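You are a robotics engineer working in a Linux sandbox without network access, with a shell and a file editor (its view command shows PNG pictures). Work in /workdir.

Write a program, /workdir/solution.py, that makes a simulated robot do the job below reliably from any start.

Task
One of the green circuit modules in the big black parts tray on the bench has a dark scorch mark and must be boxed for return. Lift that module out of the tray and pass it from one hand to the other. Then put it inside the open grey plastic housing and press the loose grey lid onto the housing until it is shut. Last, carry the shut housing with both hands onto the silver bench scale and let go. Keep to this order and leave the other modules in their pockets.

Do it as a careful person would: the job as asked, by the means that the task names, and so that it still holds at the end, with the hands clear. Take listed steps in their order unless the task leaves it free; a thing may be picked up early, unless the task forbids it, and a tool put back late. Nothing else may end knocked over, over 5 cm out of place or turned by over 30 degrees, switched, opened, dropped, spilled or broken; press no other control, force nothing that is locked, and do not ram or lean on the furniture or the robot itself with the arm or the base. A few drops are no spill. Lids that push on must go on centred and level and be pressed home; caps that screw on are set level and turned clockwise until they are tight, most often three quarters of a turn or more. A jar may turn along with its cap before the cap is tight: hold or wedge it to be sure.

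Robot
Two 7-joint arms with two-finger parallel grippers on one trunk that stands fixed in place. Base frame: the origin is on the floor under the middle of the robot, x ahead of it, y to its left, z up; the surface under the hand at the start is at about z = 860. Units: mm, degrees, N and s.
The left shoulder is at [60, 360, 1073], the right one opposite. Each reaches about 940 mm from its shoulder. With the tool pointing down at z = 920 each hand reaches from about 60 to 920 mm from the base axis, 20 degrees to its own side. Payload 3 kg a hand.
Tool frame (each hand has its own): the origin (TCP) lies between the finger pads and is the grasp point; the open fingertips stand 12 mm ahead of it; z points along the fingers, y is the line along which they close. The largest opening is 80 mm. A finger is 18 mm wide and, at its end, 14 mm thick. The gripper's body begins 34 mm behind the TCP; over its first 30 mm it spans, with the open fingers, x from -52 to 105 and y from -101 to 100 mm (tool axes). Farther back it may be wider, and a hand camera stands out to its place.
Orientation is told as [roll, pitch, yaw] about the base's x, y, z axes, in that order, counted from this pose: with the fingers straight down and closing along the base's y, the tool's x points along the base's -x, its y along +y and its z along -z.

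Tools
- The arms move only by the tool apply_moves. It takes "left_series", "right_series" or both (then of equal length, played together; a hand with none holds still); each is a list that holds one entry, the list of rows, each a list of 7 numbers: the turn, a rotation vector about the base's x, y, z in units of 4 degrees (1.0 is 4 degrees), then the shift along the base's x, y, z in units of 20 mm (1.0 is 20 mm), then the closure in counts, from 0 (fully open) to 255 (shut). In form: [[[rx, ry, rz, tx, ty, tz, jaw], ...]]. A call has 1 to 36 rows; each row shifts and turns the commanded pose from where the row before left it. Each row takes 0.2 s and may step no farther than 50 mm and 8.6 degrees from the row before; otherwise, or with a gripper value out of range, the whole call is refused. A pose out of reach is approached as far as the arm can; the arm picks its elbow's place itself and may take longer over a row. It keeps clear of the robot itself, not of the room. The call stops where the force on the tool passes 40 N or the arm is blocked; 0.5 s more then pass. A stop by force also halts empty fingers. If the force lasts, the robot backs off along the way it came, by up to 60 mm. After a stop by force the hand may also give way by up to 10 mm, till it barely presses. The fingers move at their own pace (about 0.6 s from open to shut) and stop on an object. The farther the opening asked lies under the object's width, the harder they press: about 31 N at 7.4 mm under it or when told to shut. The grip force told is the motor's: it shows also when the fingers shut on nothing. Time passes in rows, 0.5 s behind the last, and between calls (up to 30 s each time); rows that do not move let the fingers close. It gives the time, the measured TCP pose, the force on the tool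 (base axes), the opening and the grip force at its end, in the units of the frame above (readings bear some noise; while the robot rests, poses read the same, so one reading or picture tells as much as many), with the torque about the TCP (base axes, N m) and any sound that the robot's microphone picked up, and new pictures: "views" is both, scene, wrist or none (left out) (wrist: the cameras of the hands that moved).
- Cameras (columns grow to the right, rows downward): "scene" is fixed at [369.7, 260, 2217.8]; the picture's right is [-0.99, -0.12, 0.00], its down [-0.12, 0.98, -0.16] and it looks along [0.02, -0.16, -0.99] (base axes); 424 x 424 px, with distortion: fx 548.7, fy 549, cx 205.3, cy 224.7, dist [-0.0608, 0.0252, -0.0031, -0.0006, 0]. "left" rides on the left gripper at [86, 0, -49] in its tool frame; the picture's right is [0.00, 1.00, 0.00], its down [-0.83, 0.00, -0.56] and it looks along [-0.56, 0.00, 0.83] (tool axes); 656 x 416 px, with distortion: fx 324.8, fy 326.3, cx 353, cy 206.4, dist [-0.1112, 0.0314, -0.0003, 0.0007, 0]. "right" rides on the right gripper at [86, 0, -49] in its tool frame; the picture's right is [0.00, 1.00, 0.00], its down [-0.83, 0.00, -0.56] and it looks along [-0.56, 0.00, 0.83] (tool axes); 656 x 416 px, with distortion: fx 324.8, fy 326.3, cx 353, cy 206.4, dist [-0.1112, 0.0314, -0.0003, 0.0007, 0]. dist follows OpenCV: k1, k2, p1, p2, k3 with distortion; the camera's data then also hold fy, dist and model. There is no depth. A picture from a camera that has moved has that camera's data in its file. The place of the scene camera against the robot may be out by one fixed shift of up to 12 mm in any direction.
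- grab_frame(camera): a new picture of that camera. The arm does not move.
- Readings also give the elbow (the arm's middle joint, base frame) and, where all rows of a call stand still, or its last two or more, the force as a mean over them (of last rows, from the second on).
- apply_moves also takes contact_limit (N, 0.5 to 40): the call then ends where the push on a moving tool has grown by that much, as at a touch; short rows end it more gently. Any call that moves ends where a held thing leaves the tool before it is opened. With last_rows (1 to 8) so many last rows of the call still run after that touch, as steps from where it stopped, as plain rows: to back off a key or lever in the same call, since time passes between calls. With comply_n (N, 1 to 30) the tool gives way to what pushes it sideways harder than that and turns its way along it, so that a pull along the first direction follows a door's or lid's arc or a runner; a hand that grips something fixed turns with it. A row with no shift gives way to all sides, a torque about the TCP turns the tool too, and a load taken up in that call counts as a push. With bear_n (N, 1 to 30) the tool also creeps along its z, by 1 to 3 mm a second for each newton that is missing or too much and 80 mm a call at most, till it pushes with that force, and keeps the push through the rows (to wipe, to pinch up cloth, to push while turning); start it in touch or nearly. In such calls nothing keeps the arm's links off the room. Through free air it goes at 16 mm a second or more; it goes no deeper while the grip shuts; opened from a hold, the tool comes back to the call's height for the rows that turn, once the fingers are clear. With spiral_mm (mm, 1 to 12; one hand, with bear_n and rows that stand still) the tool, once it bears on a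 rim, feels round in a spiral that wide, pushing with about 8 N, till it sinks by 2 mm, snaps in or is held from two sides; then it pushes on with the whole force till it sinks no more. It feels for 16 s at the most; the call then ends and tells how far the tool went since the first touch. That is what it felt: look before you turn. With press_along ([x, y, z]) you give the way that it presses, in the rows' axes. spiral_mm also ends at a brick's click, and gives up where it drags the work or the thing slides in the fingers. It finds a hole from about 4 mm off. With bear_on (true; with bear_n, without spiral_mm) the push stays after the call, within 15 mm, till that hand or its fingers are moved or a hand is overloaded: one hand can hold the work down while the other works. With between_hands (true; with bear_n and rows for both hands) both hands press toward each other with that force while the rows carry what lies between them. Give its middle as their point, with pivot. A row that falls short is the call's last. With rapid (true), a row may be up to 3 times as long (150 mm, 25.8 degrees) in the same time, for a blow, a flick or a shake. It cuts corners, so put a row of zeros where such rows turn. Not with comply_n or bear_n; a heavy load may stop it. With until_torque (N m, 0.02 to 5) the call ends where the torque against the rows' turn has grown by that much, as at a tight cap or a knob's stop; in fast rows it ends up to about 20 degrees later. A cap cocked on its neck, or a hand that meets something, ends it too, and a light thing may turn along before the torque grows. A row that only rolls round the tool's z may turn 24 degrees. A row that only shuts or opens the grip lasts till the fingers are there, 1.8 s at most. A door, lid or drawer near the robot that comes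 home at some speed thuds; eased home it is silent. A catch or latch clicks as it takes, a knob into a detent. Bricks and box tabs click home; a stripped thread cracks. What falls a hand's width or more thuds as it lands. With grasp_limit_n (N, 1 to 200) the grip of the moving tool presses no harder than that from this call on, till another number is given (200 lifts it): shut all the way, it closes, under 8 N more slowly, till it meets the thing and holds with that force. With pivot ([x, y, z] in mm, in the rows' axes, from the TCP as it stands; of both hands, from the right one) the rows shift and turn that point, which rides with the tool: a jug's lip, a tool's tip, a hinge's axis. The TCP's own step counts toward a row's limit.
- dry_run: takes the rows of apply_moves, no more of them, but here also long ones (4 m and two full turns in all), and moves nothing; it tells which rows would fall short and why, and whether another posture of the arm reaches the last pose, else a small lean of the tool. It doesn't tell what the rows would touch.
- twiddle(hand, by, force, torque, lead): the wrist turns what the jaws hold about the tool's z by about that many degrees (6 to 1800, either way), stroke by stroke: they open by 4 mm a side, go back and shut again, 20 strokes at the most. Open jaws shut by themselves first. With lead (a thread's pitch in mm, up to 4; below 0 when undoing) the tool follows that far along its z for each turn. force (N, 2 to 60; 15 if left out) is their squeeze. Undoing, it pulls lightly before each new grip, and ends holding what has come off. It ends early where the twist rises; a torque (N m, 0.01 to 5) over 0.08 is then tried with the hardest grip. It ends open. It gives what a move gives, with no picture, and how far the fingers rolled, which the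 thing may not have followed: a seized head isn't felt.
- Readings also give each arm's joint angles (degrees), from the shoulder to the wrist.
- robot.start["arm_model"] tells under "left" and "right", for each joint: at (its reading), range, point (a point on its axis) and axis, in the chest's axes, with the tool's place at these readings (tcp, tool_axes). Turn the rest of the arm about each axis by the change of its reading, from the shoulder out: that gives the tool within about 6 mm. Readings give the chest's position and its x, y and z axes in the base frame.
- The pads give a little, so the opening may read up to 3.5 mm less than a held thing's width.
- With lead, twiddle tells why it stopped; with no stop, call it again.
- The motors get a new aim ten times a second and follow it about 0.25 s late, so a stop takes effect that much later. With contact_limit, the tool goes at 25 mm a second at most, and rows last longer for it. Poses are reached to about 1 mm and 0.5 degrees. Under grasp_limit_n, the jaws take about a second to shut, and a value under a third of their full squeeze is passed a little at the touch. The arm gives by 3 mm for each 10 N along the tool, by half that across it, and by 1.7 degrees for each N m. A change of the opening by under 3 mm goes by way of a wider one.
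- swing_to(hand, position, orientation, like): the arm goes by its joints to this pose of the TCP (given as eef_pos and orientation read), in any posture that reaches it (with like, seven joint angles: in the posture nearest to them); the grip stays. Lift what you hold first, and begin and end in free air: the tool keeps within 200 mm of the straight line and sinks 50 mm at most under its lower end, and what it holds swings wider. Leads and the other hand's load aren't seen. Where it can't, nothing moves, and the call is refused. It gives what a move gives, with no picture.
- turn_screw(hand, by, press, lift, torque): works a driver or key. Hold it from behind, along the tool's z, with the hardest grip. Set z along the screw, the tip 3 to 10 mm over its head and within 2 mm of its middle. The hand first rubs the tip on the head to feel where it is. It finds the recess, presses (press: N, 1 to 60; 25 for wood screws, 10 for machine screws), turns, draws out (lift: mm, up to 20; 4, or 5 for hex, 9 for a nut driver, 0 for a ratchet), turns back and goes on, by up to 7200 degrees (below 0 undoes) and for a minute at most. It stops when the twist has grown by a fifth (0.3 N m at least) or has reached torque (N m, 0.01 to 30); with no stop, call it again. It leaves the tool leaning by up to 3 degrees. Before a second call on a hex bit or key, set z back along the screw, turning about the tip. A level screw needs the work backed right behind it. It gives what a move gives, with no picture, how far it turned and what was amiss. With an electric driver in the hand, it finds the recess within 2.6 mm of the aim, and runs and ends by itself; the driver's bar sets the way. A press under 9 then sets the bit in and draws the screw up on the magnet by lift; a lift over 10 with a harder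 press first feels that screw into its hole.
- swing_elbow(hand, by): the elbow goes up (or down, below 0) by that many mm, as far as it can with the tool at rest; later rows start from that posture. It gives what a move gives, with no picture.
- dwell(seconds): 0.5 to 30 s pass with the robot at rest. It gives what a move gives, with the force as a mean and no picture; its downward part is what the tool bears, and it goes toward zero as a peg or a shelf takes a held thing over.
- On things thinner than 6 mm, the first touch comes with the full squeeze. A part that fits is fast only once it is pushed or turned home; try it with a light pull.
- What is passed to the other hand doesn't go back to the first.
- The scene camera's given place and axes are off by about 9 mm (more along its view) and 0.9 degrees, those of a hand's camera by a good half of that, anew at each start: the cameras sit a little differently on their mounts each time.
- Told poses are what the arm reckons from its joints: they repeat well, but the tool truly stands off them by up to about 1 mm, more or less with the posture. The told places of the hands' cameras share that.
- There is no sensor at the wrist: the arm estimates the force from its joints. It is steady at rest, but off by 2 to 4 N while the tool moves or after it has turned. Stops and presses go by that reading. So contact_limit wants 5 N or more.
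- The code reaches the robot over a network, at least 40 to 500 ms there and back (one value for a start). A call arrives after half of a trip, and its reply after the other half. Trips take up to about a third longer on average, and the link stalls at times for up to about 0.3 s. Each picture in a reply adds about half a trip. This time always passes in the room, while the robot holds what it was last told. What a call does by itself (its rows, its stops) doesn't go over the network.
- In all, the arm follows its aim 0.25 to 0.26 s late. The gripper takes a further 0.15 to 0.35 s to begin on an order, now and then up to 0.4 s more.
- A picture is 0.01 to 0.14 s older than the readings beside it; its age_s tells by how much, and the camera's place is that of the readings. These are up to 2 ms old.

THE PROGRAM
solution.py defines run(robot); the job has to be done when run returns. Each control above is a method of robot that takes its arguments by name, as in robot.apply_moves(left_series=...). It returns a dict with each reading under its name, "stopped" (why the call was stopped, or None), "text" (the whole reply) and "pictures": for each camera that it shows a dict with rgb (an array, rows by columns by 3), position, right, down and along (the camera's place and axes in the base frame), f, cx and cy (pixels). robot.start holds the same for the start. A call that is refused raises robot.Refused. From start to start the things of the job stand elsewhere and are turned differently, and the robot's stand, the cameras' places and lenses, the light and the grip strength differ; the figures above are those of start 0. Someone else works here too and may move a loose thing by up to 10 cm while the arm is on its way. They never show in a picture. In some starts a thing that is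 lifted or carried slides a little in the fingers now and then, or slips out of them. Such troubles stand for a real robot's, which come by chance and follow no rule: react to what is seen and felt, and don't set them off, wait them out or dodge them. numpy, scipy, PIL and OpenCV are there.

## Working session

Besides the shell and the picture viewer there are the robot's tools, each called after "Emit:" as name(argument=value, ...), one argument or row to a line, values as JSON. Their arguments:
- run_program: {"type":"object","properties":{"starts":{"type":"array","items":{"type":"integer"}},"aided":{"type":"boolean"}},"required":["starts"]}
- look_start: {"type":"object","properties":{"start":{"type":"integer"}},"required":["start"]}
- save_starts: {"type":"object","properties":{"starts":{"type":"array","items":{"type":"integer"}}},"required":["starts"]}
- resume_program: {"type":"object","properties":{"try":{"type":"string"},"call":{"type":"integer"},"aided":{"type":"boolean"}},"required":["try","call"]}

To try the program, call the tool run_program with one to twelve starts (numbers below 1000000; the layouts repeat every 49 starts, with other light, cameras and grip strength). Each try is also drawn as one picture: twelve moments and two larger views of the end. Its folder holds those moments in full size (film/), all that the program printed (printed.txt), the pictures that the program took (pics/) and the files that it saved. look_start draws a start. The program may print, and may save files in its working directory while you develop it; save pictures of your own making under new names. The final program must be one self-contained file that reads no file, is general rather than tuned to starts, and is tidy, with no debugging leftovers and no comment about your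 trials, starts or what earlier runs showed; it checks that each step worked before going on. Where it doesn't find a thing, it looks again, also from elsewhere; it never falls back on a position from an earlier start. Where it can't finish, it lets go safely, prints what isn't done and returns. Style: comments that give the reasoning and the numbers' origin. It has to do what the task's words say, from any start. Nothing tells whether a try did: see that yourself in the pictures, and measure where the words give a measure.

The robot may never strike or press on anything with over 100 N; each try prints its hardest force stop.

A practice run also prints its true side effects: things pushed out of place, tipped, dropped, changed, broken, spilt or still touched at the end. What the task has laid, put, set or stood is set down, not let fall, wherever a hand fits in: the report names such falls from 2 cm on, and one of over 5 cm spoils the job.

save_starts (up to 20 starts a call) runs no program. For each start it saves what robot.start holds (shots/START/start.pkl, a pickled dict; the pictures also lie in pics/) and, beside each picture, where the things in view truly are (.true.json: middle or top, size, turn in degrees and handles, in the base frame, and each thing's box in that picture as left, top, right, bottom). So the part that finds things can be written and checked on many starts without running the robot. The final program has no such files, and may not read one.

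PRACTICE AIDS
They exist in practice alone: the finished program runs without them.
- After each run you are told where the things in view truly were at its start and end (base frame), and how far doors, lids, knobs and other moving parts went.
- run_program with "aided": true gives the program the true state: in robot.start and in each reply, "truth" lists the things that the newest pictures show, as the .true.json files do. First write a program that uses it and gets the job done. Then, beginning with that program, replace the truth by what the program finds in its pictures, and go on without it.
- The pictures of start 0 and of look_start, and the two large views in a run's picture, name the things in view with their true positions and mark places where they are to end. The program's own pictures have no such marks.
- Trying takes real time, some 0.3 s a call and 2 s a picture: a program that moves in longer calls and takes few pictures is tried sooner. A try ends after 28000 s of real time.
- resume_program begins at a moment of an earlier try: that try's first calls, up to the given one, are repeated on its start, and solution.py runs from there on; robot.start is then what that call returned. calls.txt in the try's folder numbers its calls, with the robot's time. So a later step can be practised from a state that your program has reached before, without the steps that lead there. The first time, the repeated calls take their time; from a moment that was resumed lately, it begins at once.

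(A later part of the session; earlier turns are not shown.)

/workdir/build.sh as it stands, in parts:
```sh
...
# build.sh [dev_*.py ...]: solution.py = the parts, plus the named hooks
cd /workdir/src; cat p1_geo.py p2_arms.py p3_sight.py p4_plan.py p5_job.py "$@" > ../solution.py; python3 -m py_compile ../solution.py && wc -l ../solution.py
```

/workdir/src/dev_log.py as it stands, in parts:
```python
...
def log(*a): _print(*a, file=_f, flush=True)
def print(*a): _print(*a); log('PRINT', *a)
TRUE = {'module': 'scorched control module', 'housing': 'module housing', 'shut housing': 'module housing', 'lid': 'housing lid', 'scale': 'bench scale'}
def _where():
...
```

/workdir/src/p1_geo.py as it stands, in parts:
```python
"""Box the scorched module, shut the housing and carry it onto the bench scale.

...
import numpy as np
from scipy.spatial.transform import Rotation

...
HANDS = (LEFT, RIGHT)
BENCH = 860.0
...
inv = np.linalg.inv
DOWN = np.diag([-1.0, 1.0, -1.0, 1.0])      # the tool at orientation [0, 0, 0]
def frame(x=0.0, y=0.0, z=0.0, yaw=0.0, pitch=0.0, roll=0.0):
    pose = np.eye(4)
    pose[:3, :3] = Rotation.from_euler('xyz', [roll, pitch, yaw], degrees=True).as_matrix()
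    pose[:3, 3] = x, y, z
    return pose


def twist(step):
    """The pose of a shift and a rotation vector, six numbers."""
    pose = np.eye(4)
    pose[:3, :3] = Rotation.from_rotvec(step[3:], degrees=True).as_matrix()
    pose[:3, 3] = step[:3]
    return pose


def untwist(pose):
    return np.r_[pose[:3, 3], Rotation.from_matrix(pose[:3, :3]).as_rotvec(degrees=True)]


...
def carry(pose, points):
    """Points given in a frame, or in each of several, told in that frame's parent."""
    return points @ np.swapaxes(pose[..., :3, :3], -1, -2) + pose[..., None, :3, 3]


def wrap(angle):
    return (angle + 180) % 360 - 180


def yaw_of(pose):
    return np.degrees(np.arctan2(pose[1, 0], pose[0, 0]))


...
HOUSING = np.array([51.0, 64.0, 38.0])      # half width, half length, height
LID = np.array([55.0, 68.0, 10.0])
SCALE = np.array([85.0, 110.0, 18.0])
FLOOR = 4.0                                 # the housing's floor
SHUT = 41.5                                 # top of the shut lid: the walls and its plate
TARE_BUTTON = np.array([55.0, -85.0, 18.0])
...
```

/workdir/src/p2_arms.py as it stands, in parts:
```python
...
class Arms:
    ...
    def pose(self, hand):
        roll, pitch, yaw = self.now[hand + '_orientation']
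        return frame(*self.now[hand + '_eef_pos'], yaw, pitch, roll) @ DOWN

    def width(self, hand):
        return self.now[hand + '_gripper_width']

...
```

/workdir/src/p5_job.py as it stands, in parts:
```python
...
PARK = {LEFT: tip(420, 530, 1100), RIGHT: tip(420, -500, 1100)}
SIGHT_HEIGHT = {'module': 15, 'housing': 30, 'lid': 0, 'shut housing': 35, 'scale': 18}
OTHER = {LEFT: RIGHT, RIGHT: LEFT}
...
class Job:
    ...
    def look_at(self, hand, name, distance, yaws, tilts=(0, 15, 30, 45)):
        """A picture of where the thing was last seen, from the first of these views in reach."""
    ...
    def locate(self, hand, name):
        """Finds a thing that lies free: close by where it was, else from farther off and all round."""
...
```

```bash
cd /workdir; cat > src/p3_sight.py <<'E'


# ---------------------------------------------------------------- what the parts look like

# Points on a part's edges, the edges' directions there, the blocks (two corners each) that may
# hide them, and the height of the face by which the part is searched for.
Model = namedtuple('Model', 'points tangents blocks face')


def polygon(corners, z, rounding=2.0):
    """Points 3 apart along the sides, short of the corners, each with its side's direction."""
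    rows = []
    for a, b in zip(np.array(corners, float), np.roll(corners, -1, 0)):
        length = np.linalg.norm(b - a)
        along = (b - a) / length
        rows += [(*a + s * along, z, *along, 0)
                 for s in np.linspace(rounding, length - rounding, int((length - 2 * rounding) / 3) + 1)]
    return rows


def rectangle(x0, x1, y0, y1, z, rounding=2.0):
    return polygon([(x0, y0), (x1, y0), (x1, y1), (x0, y1)], z, rounding)


def border(size, z, rounding=2.0, inset=0.0):
    x, y = size[:2] - inset
    return rectangle(-x, x, -y, y, z, rounding)


def circle(x, y, radius, z):
    return [(x + radius * np.cos(a), y + radius * np.sin(a), z, -np.sin(a), np.cos(a), 0)
            for a in np.arange(16) * np.pi / 8]


def block(x0, x1, y0, y1, z0, z1):
    return (x0, y0, z0), (x1, y1, z1)


def model(edges, blocks, face):
    edges = np.array(edges, float)
    return Model(edges[:, :3], edges[:, 3:], np.array(blocks, float), face)


def lid_edges(top):
    return (border(LID, top) + border(LID, top - LID[2], 4)
            + rectangle(-43, 12, 32.5, 56.5, top))


BOARD = [(-43, -56), (43, -56), (43, 19), (12, 19), (12, 56), (-43, 56)]
MODELS = {
    'housing': model(border(HOUSING, 38, 7) + border(HOUSING, 38, 7, inset=3.5) + border(HOUSING, 0, 7),
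                     [block(-51, -47.5, -64, 64, 0, 38), block(47.5, 51, -64, 64, 0, 38),
                      block(-51, 51, -64, -60.5, 0, 38), block(-51, 51, 60.5, 64, 0, 38),
                      block(-51, 51, -64, 64, 0, FLOOR)], 38),
    'lid': model(lid_edges(0), [block(-55, 55, -68, 68, -10, 0)], 0),
    'shut housing': model(lid_edges(SHUT) + border(HOUSING, 0, 7),
                          [block(-55, 55, -68, 68, SHUT - 10, SHUT), block(-51, 51, -64, 64, 0, 38)], SHUT),
    'scale': model(border(SCALE, 18, 20) + border(SCALE, 0, 20) + circle(*TARE_BUTTON[:2], 10, 20),
                   [block(-85, 85, -110, 110, 0, 18)], 18),
    'module': model(polygon(BOARD, 10) + polygon(BOARD, 0) + rectangle(-38, 8, 34.5, 51.5, 30),
                    [block(-43, 43, -56, 19, 0, 10), block(-43, 12, -56, 56, 0, 10),
                     block(-38, 8, 34.5, 51.5, 0, 30)], 10)}


def hidden(points, eye, blocks):
    """Which points have one of the blocks between them and the eye."""
    rays = (eye - points)[:, None]
    rays = np.where(np.abs(rays) < 1e-6, 1e-6, rays)
    # The blocks are taken a little small, so that they do not hide their own edges.
    low, high = ((blocks[:, side] + inset - points[:, None]) / rays for side, inset in ((0, 0.3), (1, -0.3)))
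    enter, leave = np.minimum(low, high).max(-1), np.maximum(low, high).min(-1)
    return ((enter < leave) & (leave > 0) & (enter < 1)).any(1)


# ---------------------------------------------------------------- pictures

class Shot:
    """A hand camera's picture, with the parts of it that the fingers cover."""

    def __init__(self, picture, tool, opening, mount):
        self.rgb = picture['rgb'].astype(np.float32)
        self.told = frame(*picture['position'])
        axes = np.column_stack([picture['right'], picture['down'], picture['along']])
        self.told[:3, :3] = Rotation.from_matrix(axes).as_matrix()
        self.pose = self.told @ mount
        self.focus = np.array([picture['f'], picture['fy']])
        self.middle = np.array([picture['cx'], picture['cy']])
        self.distortion = picture['dist']
        self.free = np.ones(self.rgb.shape[:2], np.float32)
        pad = opening / 2
        for side in (-1, 1):
            tip_ = [(x, side * y, z) for x in (-10, 10) for y in (pad - 1, pad + 17) for z in (-8, 13)]
            shank = [(x, side * y, z) for x in (-11, 11)
                     for y, z in ((pad + 5, 0), (pad + 19, 0), (pad + 12, -34), (pad + 42, -34))]
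            for points in (tip_, shank):
                self.cover(carry(tool, np.array(points, float)))

    def project(self, points):
        """Pixels of points in the base frame; far outside the picture for those behind it."""
        local = carry(inv(self.pose), points)
        x, y = (np.clip(local[..., i] / np.maximum(local[..., 2], 1), -2, 2) for i in (0, 1))
        k1, k2, p1, p2, k3 = self.distortion
        r2 = x * x + y * y
        gain = 1 + r2 * (k1 + r2 * (k2 + r2 * k3)) + 2 * p1 * y + 2 * p2 * x
        return np.stack([x * gain + p2 * r2, y * gain + p1 * r2], -1) * self.focus + self.middle

    def cover(self, points):
        cv2.fillConvexPoly(self.free, cv2.convexHull(self.project(points).astype(np.int32)), 0)

    def colours(self, pixels):
        return cv2.remap(self.rgb, pixels.astype(np.float32), None, cv2.INTER_LINEAR,
                         borderMode=cv2.BORDER_REPLICATE)

    def shows(self, pixels):
        return cv2.remap(self.free, pixels.astype(np.float32), None, cv2.INTER_LINEAR) > 0.99

    def plan_view(self, z, cell):
        """What lies at this height, as seen from straight above: x, y, colours and what is seen."""
        height = self.pose[2, 3] - z
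        middle = self.pose[:2, 3] + self.pose[:2, 2] * height / -self.pose[2, 2]
        xs, ys = (centre + np.arange(-1.05 * height, 1.05 * height, cell) for centre in middle)
        pixels = self.project(np.stack(np.broadcast_arrays(xs[:, None], ys, z), -1))
        return xs, ys, self.colours(pixels), self.shows(pixels)


# ---------------------------------------------------------------- finding and measuring a part

FAINT = 0.025       # change of brightness per pixel, as a share, at which an edge counts half


def candidates(model, shot, z, count):
    """Level poses, with their frames at this z, whose face lies best along the picture's edges.

    Edges are written as complex numbers with their direction doubled, so that both flanks count
    alike and texture cancels. One FFT per yaw then scores every place.
    """
    cell = 3.0
    xs, ys, colours, seen = shot.plan_view(z + model.face, cell / 2)
    grey = cv2.GaussianBlur(colours.mean(-1), (0, 0), 0.8)
    dx, dy = np.gradient(np.log(grey + 15))
    slope = (dx + 1j * dy) * cv2.erode(seen.astype(np.uint8), np.ones((5, 5)))
    field = slope ** 2 / (np.abs(slope) ** 2 + FAINT ** 2)
    size = min(len(xs), len(ys)) // 2
    field = field[:2 * size, :2 * size].reshape(size, 2, size, 2).mean((1, 3))
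    spectrum = scipy.fft.fft2(field.astype(np.complex64), [scipy.fft.next_fast_len(size + 30)] * 2)
    on_face = model.points[:, 2] == model.face
    places, tangents = (v[on_face, 0] + 1j * v[on_face, 1] for v in (model.points, model.tangents))
    best, best_yaw = np.zeros((size, size), np.float32), np.zeros((size, size))
    for yaw in range(0, 360, 3):
        turn = np.exp(1j * np.radians(yaw))
        template = np.zeros(spectrum.shape, np.complex64)
        cells = -places * turn / cell
        np.add.at(template, (np.rint(cells.real).astype(int), np.rint(cells.imag).astype(int)),
                  -np.conj(tangents * turn) ** 2)
        score = scipy.fft.ifft2(spectrum * scipy.fft.fft2(template)).real[:size, :size]
        best_yaw[score > best] = yaw
        best = np.maximum(best, score)
    rows, columns = np.nonzero(best == cv2.dilate(best, np.ones((9, 9))))
    order = np.argsort(-best[rows, columns])[:count]
    return [frame(xs[2 * i] + cell / 4, ys[2 * j] + cell / 4, z, best_yaw[i, j])
            for i, j in zip(rows[order], columns[order])]


def clues(model, pose, shot, slack):
    """Looks across each visible point of the model for edges nearby.

    Returns, per point: how a small twist of the part moves it across its edge (pixels per mm or
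    degree), and the offsets (pixels) and strengths (0 to 1) of the five best edges there.
    """
    pixels = shot.project(carry(pose, model.points))
    ahead = shot.project(carry(pose, model.points + 0.5 * model.tangents)) - pixels
    keep = shot.shows(pixels[None])[0] & (np.linalg.norm(ahead, axis=1) > 0.1)
    keep &= ~hidden(model.points, (inv(pose) @ shot.pose)[:3, 3], model.blocks)
    if not keep.any():
        return np.zeros((0, 6)), np.zeros((0, 5)), np.zeros((0, 5))
    pixels, along = pixels[keep], ahead[keep] / np.linalg.norm(ahead[keep], axis=1)[:, None]
    across = along[:, ::-1] * (1, -1)
    moved = shot.project(carry(pose @ np.array([twist(step) for step in np.eye(6) * 0.1]), model.points[keep]))
    rates = ((moved - pixels) * across).sum(-1).T / 0.1
    reach = np.clip(2.5 * np.linalg.norm(rates * slack, axis=1), 4, 60)
    offsets = np.arange(-np.ceil(reach.max()) - 2, np.ceil(reach.max()) + 2.1, 0.5)
    lines = pixels[:, None] + offsets[:, None] * across[:, None]
    profiles = np.mean([shot.colours(lines + step * along[:, None]) for step in range(-2, 3)], 0)
    profiles = gaussian_filter1d(profiles, 1.2, axis=1)
    slopes = np.linalg.norm(np.gradient(profiles, 0.5, axis=1), axis=-1)
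    before, here, after = slopes[:, :-2], slopes[:, 1:-1], slopes[:, 2:]
    peak = (here > before) & (here >= after) & (np.abs(offsets[1:-1]) < reach[:, None])
    peak &= shot.shows(lines)[:, 1:-1]
    contrast = here / (np.linalg.norm(profiles[:, 1:-1], axis=-1) + 25)
    strengths = peak * contrast ** 2 / (contrast ** 2 + FAINT ** 2)
    offsets = offsets[1:-1] + 0.25 * (after - before) / np.maximum(2 * here - before - after, 1e-6)
    best = np.argsort(-strengths * np.exp(-0.5 * (offsets / reach[:, None]) ** 2), axis=1)[:, :5]
    return rates, *(np.take_along_axis(values, best, 1) for values in (offsets, strengths))


def fit(model, guess, shots, slack):
    """The pose near the guess whose edges lie on those of the pictures: (pose, support, points seen).

    Slack tells how far off the guess may be, in mm and degrees about the part's own axes. A rim
    has two edges close together, and a plain descent may settle on the wrong one. So each round
    sets out from many scattered poses and keeps the best, with a narrower window each time.
    """
    slack, pose = np.array(slack, float), guess
    prior = np.diag(slack ** -2.0)
    noise = np.random.default_rng(0).standard_normal((120, 6))
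    noise[0] = 0
    for scatter, windows in ((25, (8, 5, 3, 2)), (5, (3, 2, 1.4, 1)), (2, (1.4, 1, 0.8)), (0, (0.8, 0.7, 0.7))):
        found = [clues(model, pose, shot, slack if scatter > 2 else slack / 4) for shot in shots]
        rates, offsets, strengths = (np.concatenate(values) for values in zip(*found))
        if len(rates) < 20:
            return guess, 0.0, len(rates)
        home = untwist(inv(pose) @ guess)
        steps = np.zeros((1, 6))
        if scatter:
            spread = inv(rates.T @ rates / len(rates) / scatter ** 2 + prior)
            steps = noise @ np.linalg.cholesky(spread).T
        for window in windows:
            misses = offsets - (steps @ rates.T)[..., None]
            pulls = strengths * np.exp(-0.5 * (misses / window) ** 2)
            # Neighbouring points share their errors, so eight of them count as one.
            pulls /= (pulls.sum(-1, keepdims=True) + 0.3) * window ** 2 * 8
            normal = np.einsum('mn,ni,nj->mij', pulls.sum(-1), rates, rates, optimize=True) + prior
            right = (pulls * offsets).sum(-1) @ rates + prior @ home
            steps = np.linalg.solve(normal, right[..., None])[..., 0]
        misses = offsets - (steps @ rates.T)[..., None]
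        support = (strengths * np.exp(-0.5 * (misses / window) ** 2)).max(-1)
        best = np.argmax(support.sum(1) / 8 - 0.5 * (((steps - home) / slack) ** 2).sum(1))
        pose = pose @ twist(steps[best])
    return pose, support[best].mean(), len(rates)


def solve_mount(shots, poses):
    """The camera's true place on its mount, from a level thing on the bench as fitted in each shot."""
    seen = [inv(shot.pose) @ pose for shot, pose in zip(shots, poses)]

    def misfit(values):
        thing = frame(*values[6:8], BENCH, values[8])
        errors = [untwist(inv(thing) @ shot.told @ twist(values[:6]) @ relative) / (0.5, 0.5, 0.7, 0.3, 0.3, 0.15)
                  for shot, relative in zip(shots, seen)]
        return np.r_[np.ravel(errors), values[:6] / (4, 4, 4, 0.5, 0.5, 0.5)]
    result = least_squares(misfit, [0] * 6 + [*poses[0][:2, 3], yaw_of(poses[0])], loss='soft_l1')
    return twist(result.x[:6]), frame(*result.x[6:8], BENCH, result.x[8]), result.fun[:-6].reshape(-1, 6)
E
sed -i 's/^from scipy.spatial.transform import Rotation/import scipy.fft\nfrom scipy.ndimage import gaussian_filter1d\nfrom scipy.optimize import least_squares\nfrom scipy.spatial.transform import Rotation/' src/p1_geo.py
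cat > tools/vis.py <<'E'
import pickle, glob, os, sys, time, cv2, numpy as np
for _p in ('p1_geo','p2_arms','p3_sight'): exec(open(f'/workdir/src/{_p}.py').read())
np.set_printoptions(precision=1, suppress=True, linewidth=200)
TRUE = {'module': 'scorched control module', 'housing': 'module housing', 'shut housing': 'module housing', 'lid': 'housing lid', 'scale': 'bench scale'}
DZ = {'module': -15, 'housing': -19, 'shut housing': -19, 'lid': 5, 'scale': -9}
RUNS = sorted(os.path.basename(d) for d in glob.glob('/workdir/runs/012_*')) + ['011_start0']
def meta(run):
    return [(os.path.basename(f)[:-4], pickle.load(open(f,'rb'))) for f in sorted(glob.glob(f'/workdir/runs/{run}/c[0-9]*.pkl'))]
def tool_of(m, h=None):
    h = h or m['hand']; r,p,y = m['now'][h+'_orientation']; return frame(*m['now'][h+'_eef_pos'], y,p,r) @ DOWN
def load(run, c, m=None, mount=None):
    m = m or pickle.load(open(f'/workdir/runs/{run}/{c}.pkl','rb'))
    if mount is None:
        f=f'/workdir/runs/{run}/mount.pkl'
        mount = pickle.load(open(f,'rb'))[m['hand']] if os.path.exists(f) else np.eye(4)
    pic = dict(m['cam'], rgb=cv2.imread(f'/workdir/runs/{run}/{c}.png')[:,:,::-1])
    s = Shot(pic, tool_of(m), m['now'][m['hand']+'_gripper_width'], mount); s.m = m; s.tag=f'{run[4:]}/{c}'
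    return s
def true(m, name):
    for t in m['truth'] or []:
        if t['name'] == TRUE[name]: return frame(*t['centre'], t['yaw']) @ frame(z=DZ[name]), t['tilt']
    return None, None
def err(P, T, name=''):
    if name=='housing' and abs(wrap(yaw_of(P)-yaw_of(T)))>90: T = T @ frame(yaw=180)
    return untwist(inv(T) @ P)
def draw(s, items, sc=2, text='', crop=None):
    im = cv2.resize(s.rgb[:,:,::-1].astype(np.uint8), None, fx=sc, fy=sc, interpolation=cv2.INTER_CUBIC)
    cs,_ = cv2.findContours((s.free<0.5).astype(np.uint8), cv2.RETR_LIST, cv2.CHAIN_APPROX_NONE)
    cv2.drawContours(im, [(c*sc).astype(np.int32) for c in cs], -1, (255,128,0), 1)
    for M,P,col in items:
        uv = s.project(carry(P, M.points)); k = ~hidden(M.points, (inv(P)@s.pose)[:3,3], M.blocks)
        for u,v in uv[k]:
            cv2.circle(im, (int(((u+.5)*sc-.5)*16), int(((v+.5)*sc-.5)*16)), 12, col, -1, cv2.LINE_AA, 4)
    if crop:
        M,P,_=items[0]; c=(np.median(s.project(carry(P,M.points)),0)*sc).astype(int); w,h=crop
        x=int(np.clip(c[0]-w//2,0,im.shape[1]-w)); y=int(np.clip(c[1]-h//2,0,im.shape[0]-h)); im=im[y:y+h,x:x+w].copy()
    cv2.putText(im, s.tag+' '+text, (5,15), 0, 0.5, (0,0,255), 1)
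    return im
def sheet(ims, n, out):
    while len(ims)%n: ims.append(np.zeros_like(ims[0]))
    cv2.imwrite('/workdir/view/'+out, np.vstack([np.hstack(ims[i:i+n]) for i in range(0,len(ims),n)]))
def rect(s, P, z, half, res=0.25, grid=10):
    u=np.arange(-half[0],half[0],res); v=np.arange(half[1],-half[1],-res)
    X=np.stack(np.broadcast_arrays(u[None,:],v[:,None],z),-1).astype(float)
    return cv2.remap(s.rgb, s.project(carry(P,X)).astype(np.float32), None, cv2.INTER_CUBIC)[:,:,::-1]
def grid_on(im, half, res=0.25, grid=10):
    im=np.clip(im,0,255).astype(np.uint8).copy(); o=im.copy()
    for g in range(-(half[0]//grid)*grid,half[0],grid):
        i=int(round((g+half[0])/res)); cv2.line(o,(i,0),(i,im.shape[0]),(0,255,255),1); cv2.putText(im,str(g),(i,10),0,0.35,(0,0,255))
    for g in range(-(half[1]//grid)*grid,half[1],grid):
        i=int(round((half[1]-g)/res)); cv2.line(o,(0,i),(im.shape[1],i),(0,255,255),1); cv2.putText(im,str(g),(0,i),0,0.35,(0,0,255))
    return cv2.addWeighted(im,.8,o,.2,0)
E
cat > tools/t_cal.py <<'E'
exec(open('/workdir/tools/vis.py').read())
for run in (sys.argv[1:] or RUNS):
    ms = meta(run); out={}
    for hand in HANDS:
        shots=[load(run,c,m,np.eye(4)) for c,m in ms if m['hand']==hand and m['where']=='get_bearings.look_at.shot']
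        T,_=true(shots[0].m,'housing'); t=time.time()
        fits=[fit(MODELS['housing'],T,[s],(5,5,5,0.7,0.7,1.5)) for s in shots]
        mount,P,res=solve_mount(shots,[f[0] for f in fits])
        for s in shots: s.pose=s.told@mount
        fits=[fit(MODELS['housing'],P,[s],(2,2,2,1,1,1)) for s in shots]
        mount,P,res=solve_mount(shots,[f[0] for f in fits]); out[hand]=mount
        print(run[4:],hand[0],'mount',untwist(mount),'err',err(P,T)[[0,1,5]],'sup',np.array([f[1]*100 for f in fits]).astype(int),'res',np.abs(res*(0.5,0.5,0.7,0.3,0.3,0.15)).max(0), 'mean z %.2f'%(res[:,2].mean()*0.7),'%.1fs'%(time.time()-t))
    pickle.dump(out,open(f'/workdir/runs/{run}/mount.pkl','wb'))
E
python3 tools/t_cal.py
```

```text
start1 l mount [ 1.   1.7 -0.5  0.2 -0.4 -0.2] err [-0.9 -0.4  0.2] sup [72 85 77 81] res [0.2 0.4 1.  0.2 0.2 0.1] mean z -0.10 0.7s
start1 r mount [-0.5  3.6  0.4 -0.3  0.  -0. ] err [-0.5 -0.3  0. ] sup [76 84 74 83] res [0.3 0.2 0.8 0.3 0.5 0.1] mean z -0.10 0.6s
start18 l mount [-0.4 -0.5  1.9  0.3 -0.1 -0.1] err [-0.6 -0.4 -1.1] sup [64 85 75 85] res [0.1 0.5 1.6 0.1 0.3 0.1] mean z -0.34 0.7s
start18 r mount [ 0.2  1.1 -0.9 -0.1  0.   0.2] err [-1.2 -0.2 -0.8] sup [69 84 80 78] res [0.2 0.2 1.2 0.2 1.1 0.2] mean z 0.21 0.6s
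start20 l mount [ 0.4  1.1 -7.3 -0.2  0.2 -0. ] err [-0.6  0.4 -0.4] sup [77 87 77 81] res [0.2 0.4 1.7 0.7 0.2 0.1] mean z -0.30 0.6s
start20 r mount [-4.1  0.6 -5.7 -0.1 -0.3  0.1] err [-0.9  0.4  0.3] sup [73 80 77 82] res [0.3 0.4 1.1 0.3 0.2 0.2] mean z 0.06 0.7s
start21 l mount [ 2.  -2.   5.5 -0.1  0.1 -0.2] err [-0.4  1.2  0.6] sup [75 88 84 82] res [0.2 0.4 0.5 0.3 0.2 0.1] mean z -0.08 0.7s
start21 r mount [-2.4 -0.3 -1.7 -0.   0.5 -0.3] err [0.3 0.2 0.5] sup [79 85 79 82] res [0.4 0.3 0.4 0.3 0.4 0.2] mean z -0.01 0.6s
start24 l mount [-4.2  7.2  2.  -0.4 -0.1  0.3] err [-0.1  1.2 -0.6] sup [71 84 74 78] res [0.4 0.2 1.  0.4 0.2 0.1] mean z -0.14 0.7s
start24 r mount [-1.5  0.4  7.2  0.  -0.5  0.7] err [ 0.6  1.2 -1.1] sup [78 86 75 86] res [0.3 0.3 1.6 0.3 0.7 0.1] mean z 0.27 0.8s
start28 l mount [ 4.3 -4.1 -7.8  0.3 -0.1  0.4] err [1.  0.2 0.3] sup [73 91 75 82] res [0.2 0.2 0.6 0.3 0.2 0.2] mean z -0.03 0.7s
start28 r mount [-1.7  2.3  3.3  0.4  0.4  0.1] err [-0.  -0.3  0.7] sup [74 73 73 68] res [0.8 0.9 3.8 0.3 0.4 0.1] mean z 1.07 0.7s
start36 l mount [ 1.3 -3.6  5.3 -0.   0.2 -0.1] err [-0.5  0.9 -0.4] sup [62 70 74 81] res [1.3 1.1 3.5 0.5 1.9 0.2] mean z -0.12 0.7s
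start36 r mount [-1.1  4.   2.3 -0.1 -0.1  0.2] err [-0.1  0.8 -0.4] sup [68 78 74 79] res [0.5 0.3 0.9 0.3 0.5 0. ] mean z 0.13 0.7s
start4 l mount [ 1.   2.9  3.8 -0.5  0.1  0.1] err [ 0.8 -1.4  0.3] sup [74 85 79 82] res [0.2 0.1 0.7 0.3 0.3 0.1] mean z -0.07 0.7s
start4 r mount [-4.5 -2.6  2.2 -0.1 -0.4  0. ] err [ 0.6 -0.1  0.2] sup [74 85 74 80] res [0.3 0.6 1.2 0.3 0.4 0.1] mean z 0.24 0.6s
start40 l mount [-1.6  2.8 -6.2 -0.4 -0.1 -0.5] err [-0.6  1.   0.5] sup [74 89 80 83] res [0.2 0.3 1.1 0.2 0.2 0.1] mean z -0.24 0.7s
start40 r mount [ 3.2  4.6  8.4  0.2 -0.1 -0. ] err [-0.7  0.4  0.4] sup [75 86 72 81] res [0.3 0.4 0.8 0.3 0.3 0.1] mean z -0.06 0.8s
start46 l mount [ 1.   0.6 -6.8  0.   0.2  0. ] err [-1.6  0.   0.1] sup [64 83 77 79] res [0.4 0.3 1.8 0.5 0.4 0.1] mean z -0.41 0.8s
start46 r mount [ 2.4  1.4 -7.6 -0.7 -0.  -0.1] err [-0.6  0.4  0.7] sup [73 84 73 78] res [0.4 0.4 0.9 0.3 0.3 0.1] mean z -0.06 0.7s
start47 l mount [ 3.7  0.9  7.3  0.   0.  -0.3] err [-1.1 -1.2  0. ] sup [78 87 77 81] res [0.6 0.2 0.9 0.2 0.1 0.1] mean z -0.11 0.7s
start47 r mount [ 1.2  5.  -7.  -0.1 -0.1 -0.3] err [-2.5 -1.4 -0.1] sup [80 84 75 82] res [0.7 0.7 0.6 0.3 0.7 0. ] mean z -0.10 0.7s
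start5 l mount [-1.   4.  -2.1 -0.4 -0.1 -0.3] err [-0.8  1.2  0.8] sup [71 88 79 85] res [0.7 0.3 0.9 0.3 0.3 0.2] mean z -0.11 0.7s
start5 r mount [-2.3  4.4  0.4  0.4  0.1 -0.1] err [0.  0.4 0.9] sup [74 74 71 81] res [0.6 0.4 1.  0.3 0.4 0.2] mean z 0.08 0.6s
start0 l mount [-1.6 -2.4 -6.1 -0.1 -0.1 -0. ] err [-0.3  0.5 -0.2] sup [82 90 79 84] res [0.1 0.3 0.8 0.2 0.1 0. ] mean z -0.14 0.6s
start0 r mount [ 5.3  1.9 -2.  -0.3 -0.1  0.3] err [-0.2  1.3  0.1] sup [83 88 74 83] res [0.1 0.2 1.1 0.3 0.1 0.1] mean z 0.04 0.6s
```

```bash
cd /workdir; cat > tools/t_rect.py <<'E'
exec(open('/workdir/tools/vis.py').read())
def avg(name, where, z, half, hand=None, res=0.25, slack=(2,2,0.3,0.1,0.1,1), first=True):
    acc=[]
    for run in RUNS:
        for c,m in meta(run):
            if m['where']==where and (hand is None or m['hand']==hand):
                T,tl=true(m,name)
                if T is None or tl: continue
                s=load(run,c,m)
                if np.linalg.norm((inv(s.pose)@T)[:2,3])>40 or s.pose[2,2]>-0.99: continue
                P,q,n=fit(MODELS[name],T,[s],slack)
                print(name,s.tag,err(P,T),'%.2f'%q,n)
                im=rect(s,P,z,half,res); acc.append(im/im.mean()*110)
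                if first: break
    return grid_on(np.mean(acc,0),half,res)
if __name__=='__main__':
    a=avg('module','box_module.locate.look_at.shot',10,(60,70),'left',0.125)
    cv2.imwrite('view/a.png',a)
    a=avg('lid','shut_lid.locate.look_at.shot',0,(70,80),None,0.2)
    b=avg('scale','weigh.locate.look_at.shot',18,(100,120),'left',0.3)
    cv2.imwrite('view/b.png',np.hstack([a[:800],b[:800]]))
E
python3 tools/t_rect.py
```

```text
numpy/_core/fromnumeric.py:3860: RuntimeWarning: Mean of empty slice.
  return _methods._mean(a, axis=axis, dtype=dtype,
numpy/_core/_methods.py:144: RuntimeWarning: invalid value encountered in scalar divide
  ret = ret.dtype.type(ret / rcount)
<string>:47: RuntimeWarning: invalid value encountered in cast
Traceback (most recent call last):
  File "/workdir/tools/t_rect.py", line 17, in <module>
    a=avg('module','box_module.locate.look_at.shot',10,(60,70),'left',0.125)
  File "/workdir/tools/t_rect.py", line 15, in avg
    return grid_on(np.mean(acc,0),half,res)
  File "<string>", line 49, in grid_on
IndexError: tuple index out of range
```

View /workdir/view/a.png

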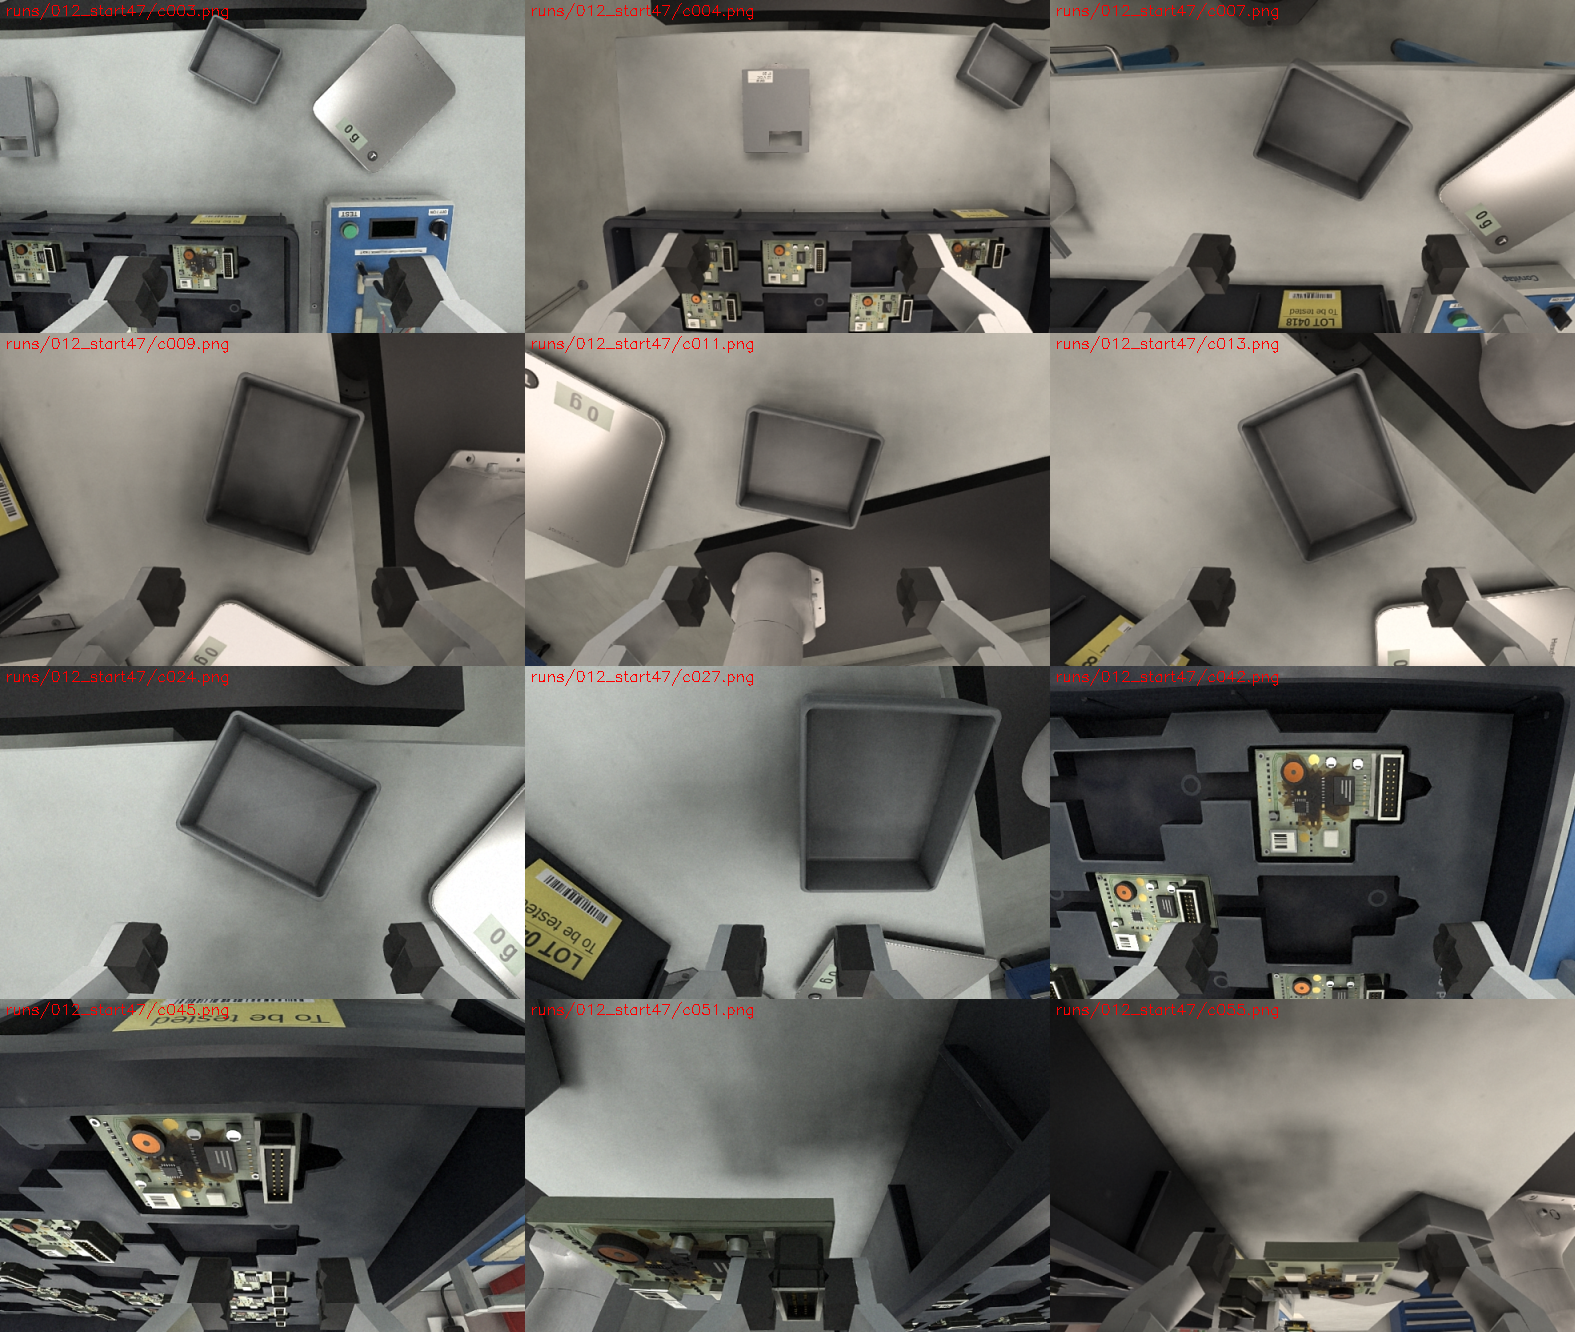

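View /workdir/view/b.png

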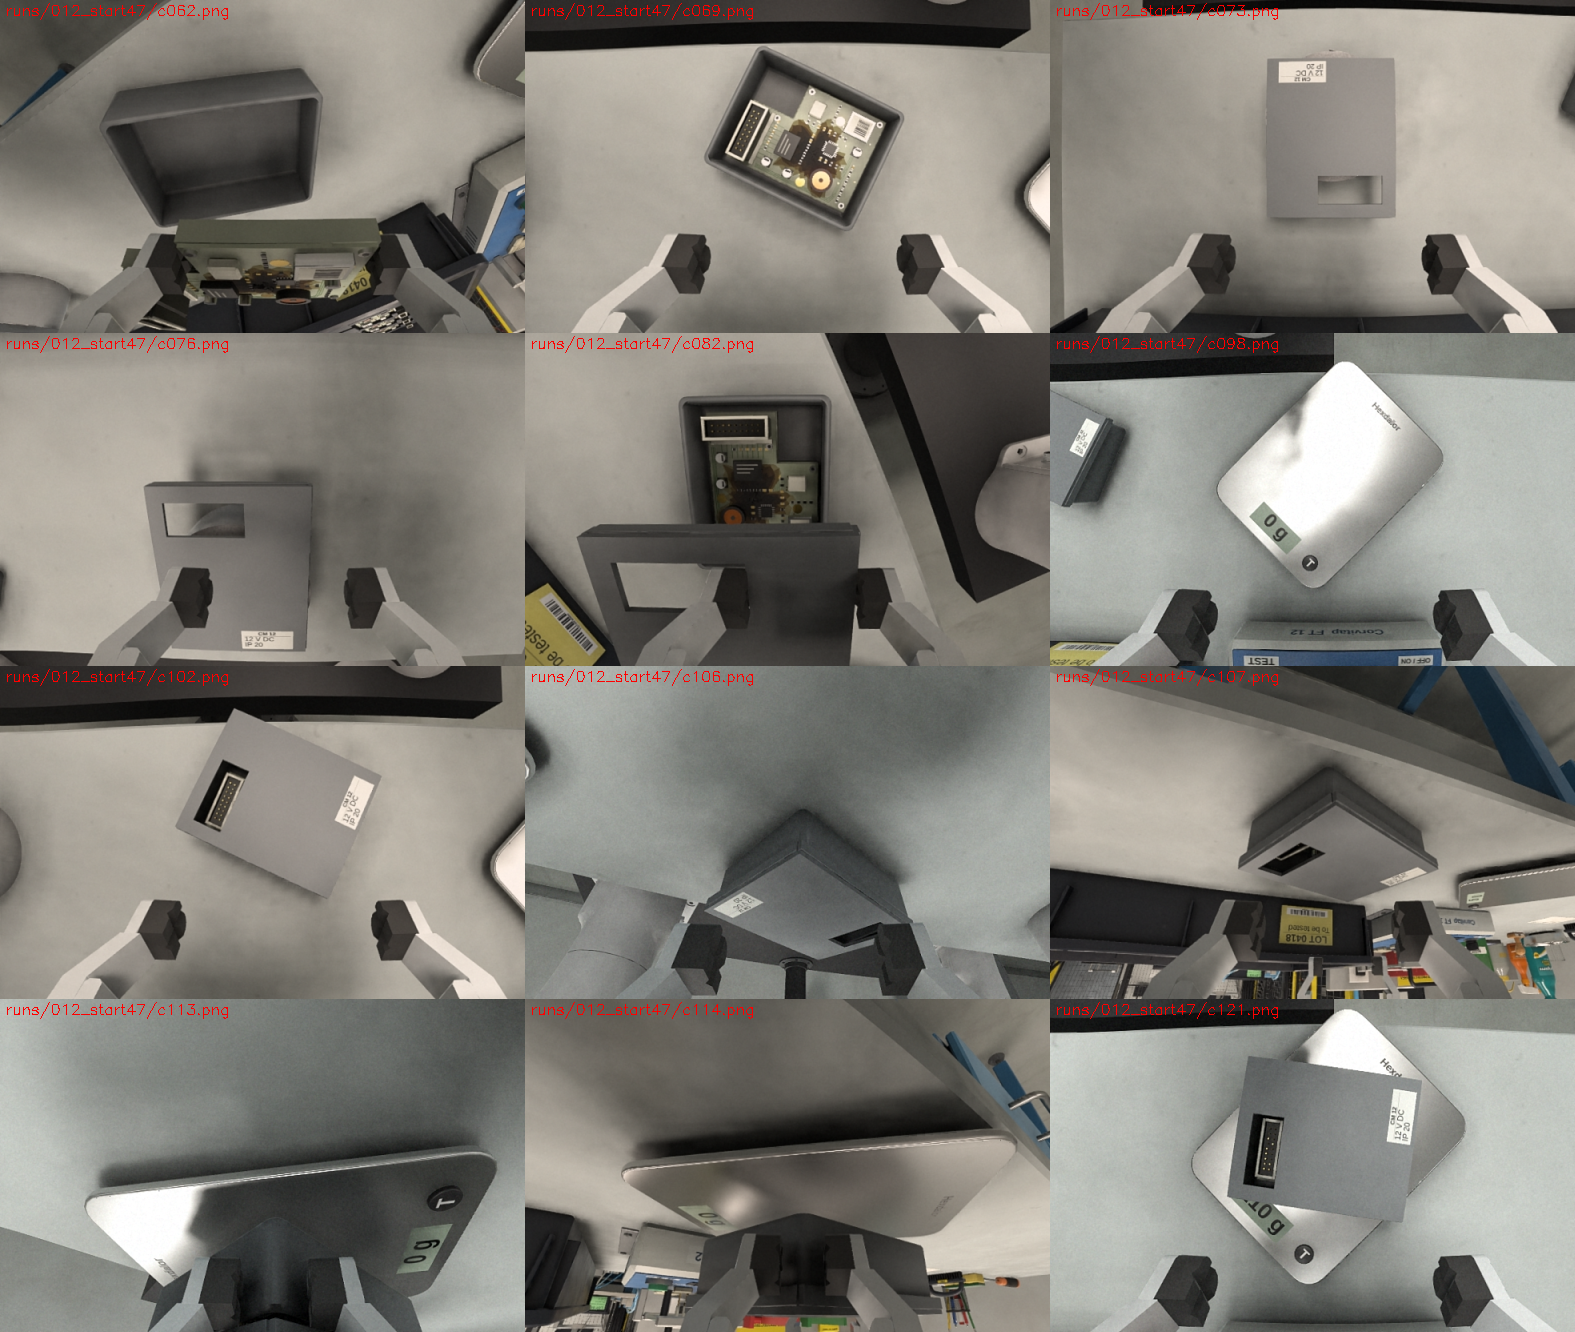

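```bash
cd /workdir; python3 - <<'E'
exec(open('/workdir/tools/vis.py').read())
run='012_start47'
for c,m in meta(run):
    if c in('c042','c073','c098'):
        s=load(run,c,m); 
        for n in('module','lid','scale'):
            T,tl=true(m,n)
            if T is not None: print(c,m['where'],n,tl,(inv(s.pose)@T)[:3,3],s.pose[2,2])
E
```

```text
c042 box_module.locate.look_at.shot module 0 [ -4.  -24.1 214.7] -0.9645953186448591
c042 box_module.locate.look_at.shot lid 0 [-351.8 -279.2  135.9] -0.9645953186448591
c042 box_module.locate.look_at.shot scale 0 [ 315.4 -313.3  186.1] -0.9645953186448591
c073 shut_lid.locate.look_at.shot module 0 [337.4 -83.1 269.3] -0.9999822949512032
c073 shut_lid.locate.look_at.shot lid 0 [ -0.8 -25.7 216.4] -0.9999822949512032
c073 shut_lid.locate.look_at.shot scale 0 [666.4 -49.3 272.7] -0.9999822949512032
c098 weigh.locate.look_at.shot module 0 [-335.4  -71.   302.8] -0.9999538766250066
c098 weigh.locate.look_at.shot lid 4 [-335.4  -72.6  262.8] -0.9999538766250066
c098 weigh.locate.look_at.shot scale 0 [ -3.6 -29.8 307.1] -0.9999538766250066
```

```bash
cd /workdir; sed -i 's/s.pose\[2,2\]>-0.99/s.pose[2,2]>-0.9/' tools/t_rect.py; sed -i "s/,10,(60,70),'left',0.125)/,10,(50,62),'left',0.16)/; s/cv2.imwrite('view\/a.png',a)/a2=avg('module','box_module.locate.look_at.shot',10,(50,62),'right',0.16); cv2.imwrite('view\/a.png',np.hstack([a,a2]))/" tools/t_rect.py; rm view/a.png view/b.png; python3 tools/t_rect.py
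```

```text
module start18/c053 [ 0.1 -1.  -0.  -0.   0.  -0.3] 0.66 147
module start20/c038 [ 0.2  1.   0.  -0.  -0.  -0.4] 0.72 184
module start24/c038 [-1.3 -1.6 -0.1  0.  -0.   0.1] 0.64 152
module start28/c026 [ 0.6 -1.  -0.  -0.  -0.  -0.1] 0.73 200
module start40/c026 [ 0.  -1.2  0.1 -0.  -0.   0.3] 0.67 153
module start46/c038 [-0.8  1.7  0.1 -0.   0.  -0.4] 0.70 184
module start47/c042 [ 1.2  0.8  0.  -0.   0.   0.2] 0.67 146
module start1/c053 [-0.6 -0.  -0.  -0.   0.   0.4] 0.61 152
module start20/c065 [-0.7 -0.2  0.  -0.  -0.   1.2] 0.67 191
module start24/c065 [-0.9 -1.6  0.1  0.   0.  -0.9] 0.57 191
module start28/c053 [-2.6 -0.1  0.2 -0.   0.   0.2] 0.65 169
module start36/c094 [-0.6 -0.2  0.2 -0.   0.  -0.3] 0.61 159
module start4/c065 [-0.4 -0.2 -0.   0.   0.  -0.2] 0.66 179
module start46/c065 [-0.7  0.6 -0.   0.  -0.   0.7] 0.61 191
module start47/c069 [ 0.3 -0.4  0.1 -0.   0.   0.4] 0.57 152
module start5/c081 [-0.1 -0.9  0.1 -0.  -0.   1.4] 0.63 179
module start0/c065 [ 0.2 -1.3 -0.1 -0.  -0.  -0. ] 0.65 179
lid start1/c057 [ 0.4  0.2 -0.5  0.   0.   0. ] 0.54 212
lid start20/c069 [-0.2  0.5 -0.3  0.   0.   0.2] 0.55 212
lid start24/c069 [-0.2 -1.5 -0.3 -0.   0.  -0.8] 0.68 212
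lid start28/c057 [-0.6  2.7  0.1 -0.   0.   0.3] 0.49 212
lid start36/c098 [-1.   0.2 -0.3  0.   0.   0.1] 0.59 212
lid start4/c069 [-0.4  0.4 -0.4  0.   0.  -0. ] 0.65 212
lid start46/c069 [-0.4 -0.1 -0.4  0.   0.   0.3] 0.57 212
lid start47/c073 [ 0.7  2.3 -0.5  0.  -0.   0.5] 0.56 212
lid start5/c085 [ 0.7 -0.7 -0.4  0.   0.   0.5] 0.61 212
lid start0/c069 [ 0.  -1.4 -0.4  0.   0.   0.1] 0.66 212
scale start1/c082 [ 0.5 -2.2 -0.2  0.  -0.   0.3] 0.57 226
scale start20/c094 [ 0.  -1.5  0.  -0.   0.   0.2] 0.73 226
scale start24/c094 [-2.2 -0.7 -0.  -0.  -0.  -0.4] 0.59 226
scale start28/c082 [-0.1  0.6 -0.   0.  -0.  -0.6] 0.65 226
scale start36/c122 [ 1.  -0.4  0.  -0.   0.  -0.1] 0.82 226
scale start4/c094 [-0.4 -1.5 -0.2  0.  -0.   0.2] 0.53 226
scale start46/c094 [ 1.3 -0.2 -0.2 -0.   0.   0.4] 0.59 226
scale start47/c098 [ 2.3 -0.6 -0.4 -0.  -0.   0.2] 0.69 226
scale start5/c110 [-1.9 -0.3 -0.1  0.  -0.  -0.5] 0.68 226
scale start0/c094 [-1.5  0.2 -0.1  0.  -0.   0.2] 0.66 226
```

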